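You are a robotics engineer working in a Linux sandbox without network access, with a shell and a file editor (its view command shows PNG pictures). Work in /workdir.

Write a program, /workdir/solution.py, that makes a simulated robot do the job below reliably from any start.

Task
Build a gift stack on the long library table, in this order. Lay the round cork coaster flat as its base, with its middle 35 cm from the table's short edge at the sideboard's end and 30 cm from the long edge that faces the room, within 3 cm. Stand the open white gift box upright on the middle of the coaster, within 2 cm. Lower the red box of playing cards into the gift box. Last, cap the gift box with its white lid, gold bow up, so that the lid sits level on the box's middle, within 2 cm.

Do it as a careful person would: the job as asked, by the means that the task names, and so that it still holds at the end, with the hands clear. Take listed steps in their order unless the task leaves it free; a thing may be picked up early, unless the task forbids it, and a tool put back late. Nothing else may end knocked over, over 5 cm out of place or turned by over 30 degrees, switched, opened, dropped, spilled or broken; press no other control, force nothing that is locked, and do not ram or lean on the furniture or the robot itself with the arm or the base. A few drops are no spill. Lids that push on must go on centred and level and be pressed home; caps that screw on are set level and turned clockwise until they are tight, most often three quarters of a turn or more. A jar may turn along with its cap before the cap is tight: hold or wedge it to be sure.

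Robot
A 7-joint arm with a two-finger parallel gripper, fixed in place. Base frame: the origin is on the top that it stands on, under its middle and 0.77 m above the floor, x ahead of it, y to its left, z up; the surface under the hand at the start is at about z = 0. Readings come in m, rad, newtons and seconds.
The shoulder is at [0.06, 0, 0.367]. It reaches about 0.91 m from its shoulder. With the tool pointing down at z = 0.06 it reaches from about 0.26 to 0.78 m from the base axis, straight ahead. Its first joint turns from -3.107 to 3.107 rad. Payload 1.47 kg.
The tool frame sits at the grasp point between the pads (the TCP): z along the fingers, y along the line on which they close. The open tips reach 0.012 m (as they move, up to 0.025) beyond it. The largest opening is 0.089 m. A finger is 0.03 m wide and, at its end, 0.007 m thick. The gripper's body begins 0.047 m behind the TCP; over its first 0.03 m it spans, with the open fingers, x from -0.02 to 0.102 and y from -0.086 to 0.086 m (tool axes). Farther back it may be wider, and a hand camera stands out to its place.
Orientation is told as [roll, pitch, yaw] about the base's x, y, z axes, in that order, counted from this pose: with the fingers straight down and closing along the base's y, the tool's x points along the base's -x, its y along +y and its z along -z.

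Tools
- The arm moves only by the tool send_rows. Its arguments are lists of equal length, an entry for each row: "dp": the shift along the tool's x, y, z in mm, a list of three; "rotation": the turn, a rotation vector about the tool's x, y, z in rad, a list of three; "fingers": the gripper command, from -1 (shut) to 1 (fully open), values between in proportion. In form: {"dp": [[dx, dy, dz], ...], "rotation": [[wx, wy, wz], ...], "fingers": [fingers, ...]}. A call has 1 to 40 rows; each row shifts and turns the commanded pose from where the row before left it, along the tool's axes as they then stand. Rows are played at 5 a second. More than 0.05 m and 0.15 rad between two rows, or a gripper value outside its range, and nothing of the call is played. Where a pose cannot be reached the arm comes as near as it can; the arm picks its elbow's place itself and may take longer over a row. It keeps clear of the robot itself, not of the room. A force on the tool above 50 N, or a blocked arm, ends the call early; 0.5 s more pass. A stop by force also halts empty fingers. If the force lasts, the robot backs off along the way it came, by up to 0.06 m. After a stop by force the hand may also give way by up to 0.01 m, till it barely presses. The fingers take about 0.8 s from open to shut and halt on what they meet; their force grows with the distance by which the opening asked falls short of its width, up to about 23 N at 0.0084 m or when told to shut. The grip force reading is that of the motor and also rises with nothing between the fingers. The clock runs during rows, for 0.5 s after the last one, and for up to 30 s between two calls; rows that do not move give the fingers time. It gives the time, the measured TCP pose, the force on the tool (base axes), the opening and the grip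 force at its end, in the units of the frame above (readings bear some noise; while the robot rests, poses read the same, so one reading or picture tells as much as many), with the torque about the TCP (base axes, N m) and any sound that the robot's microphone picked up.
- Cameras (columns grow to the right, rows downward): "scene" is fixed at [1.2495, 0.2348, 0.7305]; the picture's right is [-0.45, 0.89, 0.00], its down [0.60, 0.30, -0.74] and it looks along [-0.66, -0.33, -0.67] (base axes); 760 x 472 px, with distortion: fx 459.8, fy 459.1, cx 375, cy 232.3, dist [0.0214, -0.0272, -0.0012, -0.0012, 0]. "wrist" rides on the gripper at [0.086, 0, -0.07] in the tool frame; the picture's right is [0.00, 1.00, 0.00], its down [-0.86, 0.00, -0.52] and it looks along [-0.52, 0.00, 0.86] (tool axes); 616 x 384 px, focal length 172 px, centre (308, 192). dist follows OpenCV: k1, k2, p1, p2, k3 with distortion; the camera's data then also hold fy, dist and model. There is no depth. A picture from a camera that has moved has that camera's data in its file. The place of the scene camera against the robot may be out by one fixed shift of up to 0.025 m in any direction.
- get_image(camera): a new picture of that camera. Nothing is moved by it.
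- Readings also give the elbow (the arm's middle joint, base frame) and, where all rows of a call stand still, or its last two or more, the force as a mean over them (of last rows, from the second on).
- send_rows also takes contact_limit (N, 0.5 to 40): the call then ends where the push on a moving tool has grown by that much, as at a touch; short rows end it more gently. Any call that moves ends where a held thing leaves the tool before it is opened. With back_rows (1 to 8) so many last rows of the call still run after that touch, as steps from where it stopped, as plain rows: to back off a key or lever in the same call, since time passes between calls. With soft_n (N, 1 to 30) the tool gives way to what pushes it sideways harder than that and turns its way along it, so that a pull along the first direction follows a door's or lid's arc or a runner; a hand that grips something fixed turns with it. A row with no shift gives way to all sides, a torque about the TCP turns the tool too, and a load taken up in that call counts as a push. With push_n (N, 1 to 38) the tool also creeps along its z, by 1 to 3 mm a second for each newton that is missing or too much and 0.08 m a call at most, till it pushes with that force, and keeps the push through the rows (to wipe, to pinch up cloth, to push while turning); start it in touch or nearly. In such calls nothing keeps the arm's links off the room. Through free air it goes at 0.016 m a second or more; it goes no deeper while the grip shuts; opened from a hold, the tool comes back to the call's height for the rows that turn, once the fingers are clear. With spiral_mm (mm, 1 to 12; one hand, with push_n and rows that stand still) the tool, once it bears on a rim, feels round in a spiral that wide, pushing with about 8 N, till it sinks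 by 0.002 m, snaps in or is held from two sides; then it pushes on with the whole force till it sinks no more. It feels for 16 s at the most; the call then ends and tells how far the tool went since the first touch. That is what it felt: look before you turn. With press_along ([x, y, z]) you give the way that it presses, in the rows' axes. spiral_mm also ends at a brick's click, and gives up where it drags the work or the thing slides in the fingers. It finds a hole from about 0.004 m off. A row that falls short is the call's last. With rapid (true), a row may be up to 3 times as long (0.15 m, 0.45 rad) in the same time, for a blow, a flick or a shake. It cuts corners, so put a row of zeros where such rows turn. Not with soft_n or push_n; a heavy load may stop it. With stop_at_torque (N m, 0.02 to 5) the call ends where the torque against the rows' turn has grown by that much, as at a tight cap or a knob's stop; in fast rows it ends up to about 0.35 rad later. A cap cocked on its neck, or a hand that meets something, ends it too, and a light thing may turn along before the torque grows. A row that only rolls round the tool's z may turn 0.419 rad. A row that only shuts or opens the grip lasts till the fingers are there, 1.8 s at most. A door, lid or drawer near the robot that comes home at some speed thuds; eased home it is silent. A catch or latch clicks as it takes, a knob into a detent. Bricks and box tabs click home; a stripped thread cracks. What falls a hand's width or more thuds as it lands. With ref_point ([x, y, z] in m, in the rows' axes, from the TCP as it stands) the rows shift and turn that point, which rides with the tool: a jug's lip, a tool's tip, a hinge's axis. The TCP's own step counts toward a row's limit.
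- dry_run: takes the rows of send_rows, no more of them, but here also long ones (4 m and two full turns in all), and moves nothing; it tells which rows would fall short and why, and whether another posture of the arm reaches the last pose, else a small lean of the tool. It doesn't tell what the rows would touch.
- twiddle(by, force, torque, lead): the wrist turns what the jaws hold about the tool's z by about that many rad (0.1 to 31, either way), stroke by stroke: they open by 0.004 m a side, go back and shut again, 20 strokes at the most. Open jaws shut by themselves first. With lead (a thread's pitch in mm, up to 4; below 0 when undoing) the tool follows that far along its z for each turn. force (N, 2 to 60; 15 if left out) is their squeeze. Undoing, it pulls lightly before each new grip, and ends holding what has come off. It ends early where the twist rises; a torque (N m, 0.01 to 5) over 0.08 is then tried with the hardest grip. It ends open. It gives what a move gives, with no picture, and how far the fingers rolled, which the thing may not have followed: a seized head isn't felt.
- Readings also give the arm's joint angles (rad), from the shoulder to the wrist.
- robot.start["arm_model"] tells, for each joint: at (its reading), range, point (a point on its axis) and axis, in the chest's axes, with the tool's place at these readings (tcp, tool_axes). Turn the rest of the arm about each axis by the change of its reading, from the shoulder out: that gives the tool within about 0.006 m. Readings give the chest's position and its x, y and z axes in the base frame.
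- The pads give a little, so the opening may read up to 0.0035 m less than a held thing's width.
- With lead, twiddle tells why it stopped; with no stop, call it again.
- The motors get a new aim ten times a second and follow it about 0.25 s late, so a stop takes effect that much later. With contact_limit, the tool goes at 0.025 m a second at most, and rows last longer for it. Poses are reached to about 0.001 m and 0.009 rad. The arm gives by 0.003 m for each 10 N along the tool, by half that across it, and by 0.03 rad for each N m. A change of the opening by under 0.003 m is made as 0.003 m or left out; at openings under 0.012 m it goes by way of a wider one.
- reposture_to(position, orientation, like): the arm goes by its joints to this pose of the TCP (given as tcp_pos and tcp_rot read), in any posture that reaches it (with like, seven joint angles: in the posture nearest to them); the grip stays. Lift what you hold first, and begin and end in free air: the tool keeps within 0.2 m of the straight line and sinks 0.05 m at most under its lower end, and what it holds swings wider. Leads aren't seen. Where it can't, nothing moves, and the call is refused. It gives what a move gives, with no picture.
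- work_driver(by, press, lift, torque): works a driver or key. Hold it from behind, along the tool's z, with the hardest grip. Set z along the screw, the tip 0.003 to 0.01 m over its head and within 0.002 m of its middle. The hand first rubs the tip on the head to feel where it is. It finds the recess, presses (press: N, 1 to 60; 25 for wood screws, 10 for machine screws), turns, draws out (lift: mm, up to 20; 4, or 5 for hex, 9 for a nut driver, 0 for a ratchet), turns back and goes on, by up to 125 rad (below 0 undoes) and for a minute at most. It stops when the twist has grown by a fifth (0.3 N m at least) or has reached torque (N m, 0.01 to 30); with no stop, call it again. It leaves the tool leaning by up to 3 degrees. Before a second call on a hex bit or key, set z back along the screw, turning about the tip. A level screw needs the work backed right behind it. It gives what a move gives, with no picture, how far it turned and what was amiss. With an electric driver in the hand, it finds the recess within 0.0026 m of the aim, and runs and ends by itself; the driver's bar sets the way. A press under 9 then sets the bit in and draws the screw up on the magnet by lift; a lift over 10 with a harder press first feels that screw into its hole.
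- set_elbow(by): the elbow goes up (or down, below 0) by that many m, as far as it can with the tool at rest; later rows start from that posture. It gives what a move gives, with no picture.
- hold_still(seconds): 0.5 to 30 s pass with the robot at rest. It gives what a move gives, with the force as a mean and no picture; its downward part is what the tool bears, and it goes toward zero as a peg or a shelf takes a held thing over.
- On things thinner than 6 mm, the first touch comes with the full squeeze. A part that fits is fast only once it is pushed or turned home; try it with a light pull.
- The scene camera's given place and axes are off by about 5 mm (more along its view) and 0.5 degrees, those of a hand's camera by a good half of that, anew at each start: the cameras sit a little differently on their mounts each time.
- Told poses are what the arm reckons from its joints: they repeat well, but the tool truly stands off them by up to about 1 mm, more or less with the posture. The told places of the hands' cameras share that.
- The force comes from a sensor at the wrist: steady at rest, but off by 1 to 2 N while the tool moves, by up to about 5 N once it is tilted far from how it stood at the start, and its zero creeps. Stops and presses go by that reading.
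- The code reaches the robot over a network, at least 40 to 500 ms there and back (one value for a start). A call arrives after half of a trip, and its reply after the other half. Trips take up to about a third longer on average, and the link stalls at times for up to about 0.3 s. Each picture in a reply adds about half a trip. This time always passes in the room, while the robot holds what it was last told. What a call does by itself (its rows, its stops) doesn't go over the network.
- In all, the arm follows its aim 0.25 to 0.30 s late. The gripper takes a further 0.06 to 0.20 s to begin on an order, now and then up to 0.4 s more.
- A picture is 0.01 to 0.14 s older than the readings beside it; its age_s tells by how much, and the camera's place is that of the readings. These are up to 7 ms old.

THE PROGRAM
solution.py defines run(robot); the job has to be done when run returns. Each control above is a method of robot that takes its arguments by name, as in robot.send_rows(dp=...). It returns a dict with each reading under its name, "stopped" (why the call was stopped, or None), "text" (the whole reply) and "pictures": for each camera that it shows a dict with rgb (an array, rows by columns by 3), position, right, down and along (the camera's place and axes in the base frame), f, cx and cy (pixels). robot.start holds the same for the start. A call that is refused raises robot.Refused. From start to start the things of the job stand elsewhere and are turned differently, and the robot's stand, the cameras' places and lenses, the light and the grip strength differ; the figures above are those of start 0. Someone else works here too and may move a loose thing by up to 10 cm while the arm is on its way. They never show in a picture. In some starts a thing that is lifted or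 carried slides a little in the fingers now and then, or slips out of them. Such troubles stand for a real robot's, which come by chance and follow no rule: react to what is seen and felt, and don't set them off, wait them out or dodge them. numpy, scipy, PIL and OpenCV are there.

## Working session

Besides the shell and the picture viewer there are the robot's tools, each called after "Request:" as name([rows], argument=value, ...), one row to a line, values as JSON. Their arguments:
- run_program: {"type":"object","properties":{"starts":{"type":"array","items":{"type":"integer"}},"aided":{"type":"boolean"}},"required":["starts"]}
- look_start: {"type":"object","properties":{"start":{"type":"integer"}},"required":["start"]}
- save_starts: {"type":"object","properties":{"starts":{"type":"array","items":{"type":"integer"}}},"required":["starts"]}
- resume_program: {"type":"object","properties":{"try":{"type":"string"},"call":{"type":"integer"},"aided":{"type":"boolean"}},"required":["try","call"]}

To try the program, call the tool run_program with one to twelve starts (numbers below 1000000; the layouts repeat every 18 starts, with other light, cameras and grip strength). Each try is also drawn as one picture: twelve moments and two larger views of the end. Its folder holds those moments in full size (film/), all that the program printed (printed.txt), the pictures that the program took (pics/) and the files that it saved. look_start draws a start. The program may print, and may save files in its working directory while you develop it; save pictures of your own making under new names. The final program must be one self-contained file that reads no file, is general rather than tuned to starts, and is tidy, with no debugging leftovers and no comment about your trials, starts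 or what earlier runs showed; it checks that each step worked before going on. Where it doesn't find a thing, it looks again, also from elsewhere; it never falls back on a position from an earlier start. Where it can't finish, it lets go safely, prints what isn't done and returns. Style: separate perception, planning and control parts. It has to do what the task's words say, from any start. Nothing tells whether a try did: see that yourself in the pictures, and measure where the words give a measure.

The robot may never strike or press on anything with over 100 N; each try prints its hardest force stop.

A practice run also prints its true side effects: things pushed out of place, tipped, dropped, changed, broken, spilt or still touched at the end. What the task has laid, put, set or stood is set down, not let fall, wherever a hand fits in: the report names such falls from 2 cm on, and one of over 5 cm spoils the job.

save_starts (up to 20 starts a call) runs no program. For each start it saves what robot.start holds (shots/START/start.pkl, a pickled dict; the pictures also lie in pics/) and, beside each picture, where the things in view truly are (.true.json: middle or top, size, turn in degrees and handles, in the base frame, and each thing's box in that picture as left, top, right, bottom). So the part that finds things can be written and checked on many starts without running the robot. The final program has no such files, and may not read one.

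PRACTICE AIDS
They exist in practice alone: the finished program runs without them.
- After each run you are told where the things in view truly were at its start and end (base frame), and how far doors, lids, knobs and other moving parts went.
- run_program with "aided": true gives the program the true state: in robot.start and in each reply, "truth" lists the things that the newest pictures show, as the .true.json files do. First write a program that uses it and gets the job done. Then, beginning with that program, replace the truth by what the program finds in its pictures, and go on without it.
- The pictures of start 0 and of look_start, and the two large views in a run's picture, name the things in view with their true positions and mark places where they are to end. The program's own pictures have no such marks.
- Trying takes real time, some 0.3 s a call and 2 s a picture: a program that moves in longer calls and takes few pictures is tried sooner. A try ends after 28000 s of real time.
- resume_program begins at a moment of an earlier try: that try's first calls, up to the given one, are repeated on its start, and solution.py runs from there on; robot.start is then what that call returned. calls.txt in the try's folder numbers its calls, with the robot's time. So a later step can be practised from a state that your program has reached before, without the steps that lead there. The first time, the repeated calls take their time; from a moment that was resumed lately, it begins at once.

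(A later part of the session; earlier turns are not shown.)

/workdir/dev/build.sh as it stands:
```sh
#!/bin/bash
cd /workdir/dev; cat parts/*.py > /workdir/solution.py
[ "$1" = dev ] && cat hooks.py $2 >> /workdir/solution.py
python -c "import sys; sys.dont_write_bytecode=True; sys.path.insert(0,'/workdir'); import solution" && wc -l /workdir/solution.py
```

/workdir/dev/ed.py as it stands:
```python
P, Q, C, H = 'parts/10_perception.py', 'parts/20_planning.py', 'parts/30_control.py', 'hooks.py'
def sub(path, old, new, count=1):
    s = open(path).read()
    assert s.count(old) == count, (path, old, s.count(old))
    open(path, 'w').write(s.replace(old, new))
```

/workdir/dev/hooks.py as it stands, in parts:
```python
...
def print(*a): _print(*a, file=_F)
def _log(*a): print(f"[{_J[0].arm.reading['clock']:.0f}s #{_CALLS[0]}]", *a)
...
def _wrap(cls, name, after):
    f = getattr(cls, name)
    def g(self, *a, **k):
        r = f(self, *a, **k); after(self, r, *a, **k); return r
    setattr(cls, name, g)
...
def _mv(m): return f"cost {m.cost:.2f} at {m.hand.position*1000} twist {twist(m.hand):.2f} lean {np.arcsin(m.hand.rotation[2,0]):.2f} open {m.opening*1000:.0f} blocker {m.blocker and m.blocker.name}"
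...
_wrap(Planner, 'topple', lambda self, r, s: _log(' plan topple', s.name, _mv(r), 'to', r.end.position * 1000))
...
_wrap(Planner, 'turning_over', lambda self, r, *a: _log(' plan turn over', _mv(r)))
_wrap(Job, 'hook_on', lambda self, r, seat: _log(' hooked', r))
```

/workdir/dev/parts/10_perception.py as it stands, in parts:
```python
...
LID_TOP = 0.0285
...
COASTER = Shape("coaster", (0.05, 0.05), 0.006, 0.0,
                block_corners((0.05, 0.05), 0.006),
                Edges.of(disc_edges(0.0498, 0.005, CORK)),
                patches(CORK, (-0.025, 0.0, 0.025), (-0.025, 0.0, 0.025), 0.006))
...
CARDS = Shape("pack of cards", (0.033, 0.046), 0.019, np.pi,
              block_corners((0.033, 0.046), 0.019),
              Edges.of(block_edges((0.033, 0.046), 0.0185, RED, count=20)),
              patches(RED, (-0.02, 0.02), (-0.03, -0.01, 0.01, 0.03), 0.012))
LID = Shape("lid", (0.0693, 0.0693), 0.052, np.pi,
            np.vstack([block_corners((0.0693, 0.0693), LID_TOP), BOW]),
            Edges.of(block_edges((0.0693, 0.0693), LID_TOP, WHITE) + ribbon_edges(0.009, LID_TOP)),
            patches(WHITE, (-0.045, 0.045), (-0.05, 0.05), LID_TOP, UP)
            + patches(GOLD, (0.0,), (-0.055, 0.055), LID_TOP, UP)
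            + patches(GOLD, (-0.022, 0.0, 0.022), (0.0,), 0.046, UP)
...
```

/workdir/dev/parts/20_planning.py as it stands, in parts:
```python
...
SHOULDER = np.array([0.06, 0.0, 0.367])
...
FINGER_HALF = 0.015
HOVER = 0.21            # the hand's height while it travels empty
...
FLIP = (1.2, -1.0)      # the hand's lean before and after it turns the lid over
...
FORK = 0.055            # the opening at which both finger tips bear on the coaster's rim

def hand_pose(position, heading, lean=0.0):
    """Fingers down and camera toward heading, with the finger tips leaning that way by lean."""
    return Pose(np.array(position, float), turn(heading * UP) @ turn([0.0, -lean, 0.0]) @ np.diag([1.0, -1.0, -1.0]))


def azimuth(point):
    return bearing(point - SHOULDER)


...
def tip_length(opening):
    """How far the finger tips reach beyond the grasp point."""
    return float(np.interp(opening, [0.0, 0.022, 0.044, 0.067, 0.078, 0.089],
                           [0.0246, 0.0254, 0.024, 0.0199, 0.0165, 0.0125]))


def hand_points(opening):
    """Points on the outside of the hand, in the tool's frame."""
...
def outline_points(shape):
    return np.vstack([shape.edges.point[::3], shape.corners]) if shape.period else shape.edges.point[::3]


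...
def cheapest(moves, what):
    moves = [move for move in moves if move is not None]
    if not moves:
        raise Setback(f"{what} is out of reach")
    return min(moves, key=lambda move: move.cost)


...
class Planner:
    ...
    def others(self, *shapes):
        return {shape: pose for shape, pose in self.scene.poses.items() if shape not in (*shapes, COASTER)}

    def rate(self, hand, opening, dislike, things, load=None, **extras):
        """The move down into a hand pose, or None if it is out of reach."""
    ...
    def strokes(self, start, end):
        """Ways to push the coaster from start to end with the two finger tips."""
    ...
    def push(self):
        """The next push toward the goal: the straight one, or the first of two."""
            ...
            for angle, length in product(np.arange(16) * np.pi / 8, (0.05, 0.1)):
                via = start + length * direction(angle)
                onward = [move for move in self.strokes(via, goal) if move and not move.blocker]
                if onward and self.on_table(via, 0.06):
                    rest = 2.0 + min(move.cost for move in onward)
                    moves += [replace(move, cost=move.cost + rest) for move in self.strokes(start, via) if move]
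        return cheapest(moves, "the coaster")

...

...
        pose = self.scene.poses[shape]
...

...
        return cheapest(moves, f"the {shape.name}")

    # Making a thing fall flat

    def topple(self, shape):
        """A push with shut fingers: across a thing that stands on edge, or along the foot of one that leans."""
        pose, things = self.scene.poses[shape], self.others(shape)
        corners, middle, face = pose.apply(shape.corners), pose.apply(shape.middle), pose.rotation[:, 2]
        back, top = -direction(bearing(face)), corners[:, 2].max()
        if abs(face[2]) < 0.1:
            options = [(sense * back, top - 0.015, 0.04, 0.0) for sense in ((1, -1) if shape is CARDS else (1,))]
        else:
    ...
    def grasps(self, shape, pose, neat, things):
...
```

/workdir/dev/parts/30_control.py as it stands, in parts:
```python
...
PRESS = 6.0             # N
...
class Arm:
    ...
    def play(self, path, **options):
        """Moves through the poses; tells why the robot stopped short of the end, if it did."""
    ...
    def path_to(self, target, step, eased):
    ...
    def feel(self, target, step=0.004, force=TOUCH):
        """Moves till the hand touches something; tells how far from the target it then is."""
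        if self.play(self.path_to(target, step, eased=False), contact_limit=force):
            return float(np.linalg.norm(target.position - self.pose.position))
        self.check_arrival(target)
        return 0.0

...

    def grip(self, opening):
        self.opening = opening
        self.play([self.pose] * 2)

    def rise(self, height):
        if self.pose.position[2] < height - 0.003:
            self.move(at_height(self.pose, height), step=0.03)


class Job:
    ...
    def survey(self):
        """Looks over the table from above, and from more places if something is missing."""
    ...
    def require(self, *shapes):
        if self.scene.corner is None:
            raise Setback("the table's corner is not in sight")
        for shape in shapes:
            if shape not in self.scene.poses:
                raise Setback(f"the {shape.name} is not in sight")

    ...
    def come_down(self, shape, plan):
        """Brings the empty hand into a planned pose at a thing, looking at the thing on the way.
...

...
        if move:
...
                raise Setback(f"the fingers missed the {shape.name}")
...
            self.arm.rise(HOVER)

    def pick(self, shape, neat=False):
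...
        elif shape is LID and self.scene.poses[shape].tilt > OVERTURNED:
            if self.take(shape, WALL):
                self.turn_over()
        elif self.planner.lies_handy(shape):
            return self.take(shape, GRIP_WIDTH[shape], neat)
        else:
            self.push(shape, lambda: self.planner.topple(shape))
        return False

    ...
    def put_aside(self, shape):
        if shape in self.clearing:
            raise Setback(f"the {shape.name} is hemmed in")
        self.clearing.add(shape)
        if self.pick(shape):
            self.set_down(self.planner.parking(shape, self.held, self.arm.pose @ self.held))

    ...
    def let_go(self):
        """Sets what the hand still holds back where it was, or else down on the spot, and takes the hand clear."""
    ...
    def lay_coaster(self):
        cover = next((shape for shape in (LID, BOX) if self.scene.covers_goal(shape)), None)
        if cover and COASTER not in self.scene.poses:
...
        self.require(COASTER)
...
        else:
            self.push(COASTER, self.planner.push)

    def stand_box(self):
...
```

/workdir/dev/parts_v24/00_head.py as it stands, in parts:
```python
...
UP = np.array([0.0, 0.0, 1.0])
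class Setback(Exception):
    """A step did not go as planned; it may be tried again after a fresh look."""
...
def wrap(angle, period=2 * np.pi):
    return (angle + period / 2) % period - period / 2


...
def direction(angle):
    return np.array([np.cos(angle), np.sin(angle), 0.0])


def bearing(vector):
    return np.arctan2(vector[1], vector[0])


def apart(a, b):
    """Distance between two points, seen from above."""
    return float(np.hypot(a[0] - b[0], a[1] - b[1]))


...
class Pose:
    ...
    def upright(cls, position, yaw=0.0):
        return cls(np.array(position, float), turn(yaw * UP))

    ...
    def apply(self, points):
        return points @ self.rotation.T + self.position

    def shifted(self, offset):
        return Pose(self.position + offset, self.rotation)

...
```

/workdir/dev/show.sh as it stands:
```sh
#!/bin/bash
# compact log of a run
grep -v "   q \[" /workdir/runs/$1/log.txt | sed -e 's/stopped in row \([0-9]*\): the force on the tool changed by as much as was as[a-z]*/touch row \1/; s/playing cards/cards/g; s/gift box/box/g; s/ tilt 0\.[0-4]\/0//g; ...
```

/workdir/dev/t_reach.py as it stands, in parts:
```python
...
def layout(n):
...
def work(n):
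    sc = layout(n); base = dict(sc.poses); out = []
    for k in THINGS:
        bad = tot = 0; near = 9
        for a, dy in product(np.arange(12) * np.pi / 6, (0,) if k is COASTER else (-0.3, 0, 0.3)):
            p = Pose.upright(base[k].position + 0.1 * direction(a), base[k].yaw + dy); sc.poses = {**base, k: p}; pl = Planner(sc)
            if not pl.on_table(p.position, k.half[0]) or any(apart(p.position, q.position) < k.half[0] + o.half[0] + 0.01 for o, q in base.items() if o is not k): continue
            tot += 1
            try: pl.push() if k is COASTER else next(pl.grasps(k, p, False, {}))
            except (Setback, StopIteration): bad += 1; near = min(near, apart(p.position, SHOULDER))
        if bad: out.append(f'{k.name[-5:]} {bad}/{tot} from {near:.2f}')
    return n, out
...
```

```bash
cd /workdir/dev; cat > e1.py <<'EOF'
from ed import *
sub(Q, '''    # Making a thing fall flat
''', '''    # Drawing a thing nearer

    def too_far(self, shape):
        """Whether a thing lies flat, but so far off that the hand can neither grasp it nor get behind it."""
        pose = self.scene.poses[shape]
        moves = self.strokes(pose.position, self.scene.goal) if shape is COASTER else self.grasps(shape, pose, False, {})
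        return pose.tilt < 0.1 and apart(pose.position, SHOULDER) > apart(self.scene.goal, SHOULDER) and not any(moves)

    def drag(self, shape):
        """Shut finger tips just over the near end of a thing's top, to draw it toward the robot."""
        pose, moves = self.scene.poses[shape], []
        way = -direction(azimuth(pose.position))
        top = LID_TOP if shape is LID else shape.height
        for inward, lean in product((0.2, 0.5, 0.75), np.arange(1, 8) * 0.15):
            spot = pose.position + inward * shape.half[0] * way + (top + 0.005) * UP
            hand = hand_pose(spot, bearing(-way), lean) @ Pose.upright([FINGER_HALF, 0.0, -tip_length(0.0)])
            sweep = np.vstack([hand.apply(hand_points(0.0)), pose.apply(outline_points(shape))])
            load = np.vstack([sweep + share * DRAG * way for share in np.linspace(0.1, 1.0, 6)])
            if shape is not LID or inward > 0.7:    # clear of the bow
                moves.append(self.rate(hand, 0.0, lean + inward, self.others(shape), load, end=hand.shifted(DRAG * way)))
        return cheapest(moves, f"the {shape.name}")

    # Making a thing fall flat
''')
sub(Q, '''FORK = 0.055 ''', '''DRAG = 0.07             # how far a thing that is too far off is drawn nearer in one go
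FORK = 0.055 ''')
sub(C, '''    def pick(self, shape, neat=False):
        """Takes a thing if it lies handy, or else rights it; tells whether it is in the fingers then."""
        if shape is LID''', '''    def draw_nearer(self, shape):
        move = self.come_down(shape, lambda: self.planner.drag(shape))
        if move:
            if not self.arm.feel(move.hand.shifted(-0.01 * UP), step=0.002):
                raise Setback(f"the fingers missed the {shape.name}")
            self.arm.wipe(self.arm.pose.shifted(move.end.position - move.hand.position))
            self.arm.rise(HOVER)

    def pick(self, shape, neat=False):
        """Takes a thing if it lies handy, or else makes it do so; tells whether it is in the fingers then."""
        if self.planner.too_far(shape):
            self.draw_nearer(shape)
        elif shape is LID''')
sub(C, '''    def grip(self, opening):
        self.opening = opening
''', '''    def wipe(self, target):
        """Moves to the target, bearing down lightly all the way."""
        self.play(self.path_to(target, 0.004, eased=False), push_n=PRESS, press_along=(-UP @ self.pose.rotation).tolist())

    def grip(self, opening):
        self.opening = opening
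''')
sub(C, '''            self.put_aside(cover)
        else:
            self.require(COASTER)
            self.push(COASTER, self.planner.push)
''', '''            return self.put_aside(cover)
        self.require(COASTER)
        if self.planner.too_far(COASTER):
            self.draw_nearer(COASTER)
        else:
            self.push(COASTER, self.planner.push)
''')
sub(H, '''_wrap(Planner, 'turning_over',''', '''_wrap(Planner, 'drag', lambda self, r, s: _log(' plan drag', s.name, _mv(r), 'to', r.end.position * 1000))
_wrap(Arm, 'wipe', lambda self, r, t: _log(' wiped', (self.pose.position - t.position) * 1000, 'F', self.reading['force']))
_wrap(Planner, 'turning_over',''')
EOF
python e1.py
cat > x_drag.py <<'EOF'
def experiment(job):
    job.survey()
    for shape in (COASTER, CARDS, LID):
        before = job.scene.poses[shape]
        try:
            move = job.planner.drag(shape)
            if move.blocker or move.cost > 6: _log('skip', shape.name); continue
            job.draw_nearer(shape)
        except Setback as s:
            _log('Setback', s); job.let_go()
        job.survey()
        after = job.scene.poses.get(shape)
        _log('DRAGGED', shape.name, after and (after.position - before.position) * 1000, after and wrap(after.yaw - before.yaw, shape.period or 1))
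EOF
./build.sh dev x_drag.py
python - <<'EOF'
import sys; sys.path.insert(0,'/workdir/dev')
from t_reach import *
for n in range(18):
    sc = layout(n); pl = Planner(sc)
    o=[]
    for k in (COASTER, CARDS, LID):
        try: m = pl.drag(k); o.append(f"{k.name[-5:]} d={apart(sc.poses[k].position, SHOULDER):.2f} lean {np.arcsin(m.hand.rotation[2,0]):.2f} cost {m.cost:.1f} {m.blocker and m.blocker.name}")
        except Setback: o.append(k.name+' none')
    print(n, ' | '.join(o))
EOF
```

```text
1630 /workdir/solution.py
0 aster d=0.54 lean 0.15 cost 0.3 None | cards d=0.48 lean 0.15 cost 0.3 None | lid d=0.76 lean 0.15 cost 0.9 None
1 aster d=0.32 lean 0.15 cost 0.3 None | cards d=0.51 lean 0.15 cost 0.3 None | lid d=0.75 lean 0.15 cost 0.9 None
2 aster d=0.44 lean 0.15 cost 0.3 None | cards d=0.64 lean 0.15 cost 0.3 None | lid d=0.79 lean 0.15 cost 0.9 None
3 aster d=0.53 lean 0.15 cost 0.3 None | cards d=0.53 lean 0.15 cost 0.3 None | lid d=0.77 lean 0.15 cost 0.9 None
4 aster d=0.55 lean 0.15 cost 0.3 None | cards d=0.55 lean 0.15 cost 0.3 None | lid d=0.77 lean 0.15 cost 0.9 None
5 aster d=0.56 lean 0.15 cost 0.3 None | cards d=0.53 lean 0.15 cost 0.3 None | lid d=0.75 lean 0.15 cost 0.9 None
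6 aster d=0.68 lean 0.15 cost 0.3 None | cards d=0.46 lean 0.15 cost 0.3 None | lid d=0.76 lean 0.15 cost 0.9 None
7 aster d=0.39 lean 0.15 cost 0.3 None | cards d=0.69 lean 0.15 cost 0.3 None | lid d=0.84 lean 0.45 cost 1.2 None
8 aster d=0.39 lean 0.15 cost 0.3 None | cards d=0.39 lean 0.15 cost 0.3 None | lid d=0.73 lean 0.15 cost 0.9 None
9 aster d=0.40 lean 0.15 cost 0.3 None | cards d=0.38 lean 0.15 cost 0.3 None | lid d=0.72 lean 0.15 cost 0.9 None
10 aster d=0.49 lean 0.15 cost 0.3 None | cards d=0.68 lean 0.15 cost 0.3 None | lid d=0.80 lean 0.30 cost 1.1 None
11 aster d=0.43 lean 0.15 cost 0.3 None | cards d=0.61 lean 0.15 cost 0.3 None | lid d=0.76 lean 0.15 cost 0.9 None
12 aster d=0.51 lean 0.15 cost 0.3 None | cards d=0.62 lean 0.15 cost 0.3 None | lid d=0.81 lean 0.30 cost 5.0 pack of cards
13 aster d=0.39 lean 0.15 cost 0.3 None | cards d=0.61 lean 0.15 cost 0.3 None | lid d=0.82 lean 0.30 cost 1.1 None
14 aster d=0.34 lean 0.15 cost 0.3 None | cards d=0.55 lean 0.15 cost 0.3 None | lid d=0.71 lean 0.15 cost 1.0 None
15 aster d=0.63 lean 0.15 cost 0.3 None | cards d=0.39 lean 0.15 cost 0.3 None | lid d=0.81 lean 0.30 cost 1.1 None
16 aster d=0.56 lean 0.15 cost 0.3 None | cards d=0.59 lean 0.15 cost 0.3 None | lid d=0.84 lean 0.45 cost 1.2 None
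17 aster d=0.30 lean 0.15 cost 0.3 None | cards d=0.42 lean 0.15 cost 0.3 None | lid d=0.79 lean 0.30 cost 1.1 None
```

Request:
run_program(starts=[78,7,16], aided=true)

```text
start 78: the program ran to its end; ended at 158 s after 75 calls; force stops 0; side effects: none; picture: runs/025_start78/film.png
truly, at the start (base frame, m): coaster middle [0.735, 0.094, 0.003], turned -137.0 degrees; left part of the library table top [0.67, -0.2, 0.0], turned 0.0 degrees; gift box middle [0.797, -0.125, 0.049], turned -98.0 degrees; pack of cards middle [0.477, -0.191, 0.01], turned -3.0 degrees; box lid middle [0.724, -0.361, 0.026], turned -88.0 degrees; pillar candle middle [0.17, -0.34, 0.06], turned 180.0 degrees; water bowl middle [0.35, -0.34, 0.034], turned 180.0 degrees; jar candle middle [0.2, -0.16, 0.045], turned 180.0 degrees; spray bottle trigger middle [0.452, -0.538, 0.225], turned to -0.0 degrees (shut 0.0, open 20.0); bud vase middle [0.04, -0.31, 0.075], turned 180.0 degrees; door key middle [0.1, -0.22, 0.001], turned 30.0 degrees; succulent middle [0.24, -0.5, 0.053], turned 180.0 degrees; spray bottle middle [0.42, -0.52, 0.135], turned 150.0 degrees; glass vase middle [0.07, -0.49, 0.11], turned 180.0 degrees
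truly, at the end (base frame, m): coaster middle [0.671, 0.085, 0.003], turned -137.0 degrees; left part of the library table top [0.67, -0.2, 0.0], turned 0.0 degrees; gift box middle [0.797, -0.125, 0.049], turned -98.0 degrees; pack of cards middle [0.42, -0.163, 0.01], turned 0.0 degrees; box lid middle [0.667, -0.33, 0.026], turned -88.0 degrees
truly, parts that move: spray bottle trigger turns from 0 (shut) to 20 (open) degrees: -0 at the start, -0 to -0 on the way, -0 at the end; radio tuning knob turns from 0 (shut) to 270 (open) degrees: 0 at the start, 0 to 0 on the way, 0 at the end; radio volume knob turns from 0 (shut) to 270 (open) degrees: 0 at the start, 0 to 0 on the way, 0 at the end

start 7: the program ran to its end; ended at 174 s after 83 calls; force stops 0; side effects: none; picture: runs/025_start7/film.png
truly, at the start (base frame, m): coaster middle [0.445, 0.015, 0.003], turned -1.0 degrees; left part of the library table top [0.67, -0.25, 0.0], turned 0.0 degrees; gift box middle [0.79, -0.021, 0.049], turned -170.0 degrees; pack of cards middle [0.609, -0.426, 0.01], turned -30.0 degrees; box lid middle [0.853, -0.291, 0.026], turned 127.0 degrees
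truly, at the end (base frame, m): coaster middle [0.333, 0.081, 0.003], turned -4.0 degrees; left part of the library table top [0.67, -0.25, 0.0], turned 0.0 degrees; gift box middle [0.79, -0.021, 0.049], turned -170.0 degrees; pack of cards middle [0.56, -0.388, 0.01], turned -32.0 degrees; box lid middle [0.795, -0.271, 0.026], turned 125.0 degrees
truly, parts that move: spray bottle trigger turns from 0 (shut) to 20 (open) degrees: -0 at the start, -0 to -0 on the way, -0 at the end; radio tuning knob turns from 0 (shut) to 270 (open) degrees: 0 at the start, 0 to 0 on the way, 0 at the end; radio volume knob turns from 0 (shut) to 270 (open) degrees: 0 at the start, 0 to 0 on the way, 0 at the end

start 16: the program ran to its end; ended at 210 s after 85 calls; force stops 0; side effects: none; picture: runs/025_start16/film.png
truly, at the start (base frame, m): coaster middle [0.437, 0.41, 0.003], turned 15.0 degrees; left part of the library table top [0.615, 0.262, 0.0], turned 45.0 degrees; gift box middle [0.566, 0.583, 0.049], turned 98.0 degrees; pack of cards middle [0.649, 0.083, 0.01], turned -152.0 degrees; box lid middle [0.829, 0.346, 0.026], turned 22.0 degrees
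truly, at the end (base frame, m): coaster middle [0.396, 0.364, 0.003], turned 16.0 degrees; left part of the library table top [0.615, 0.262, 0.0], turned 45.0 degrees; gift box middle [0.566, 0.583, 0.049], turned 98.0 degrees; pack of cards middle [0.574, 0.158, 0.01], turned -147.0 degrees; box lid middle [0.779, 0.325, 0.026], turned 24.0 degrees
truly, parts that move: spray bottle trigger turns from 0 (shut) to 20 (open) degrees: -0 at the start, -0 to -0 on the way, -0 at the end; radio tuning knob turns from 0 (shut) to 270 (open) degrees: 0 at the start, 0 to 0 on the way, 0 at the end; radio volume knob turns from 0 (shut) to 270 (open) degrees: 0 at the start, 0 to 0 on the way, 0 at the end
```

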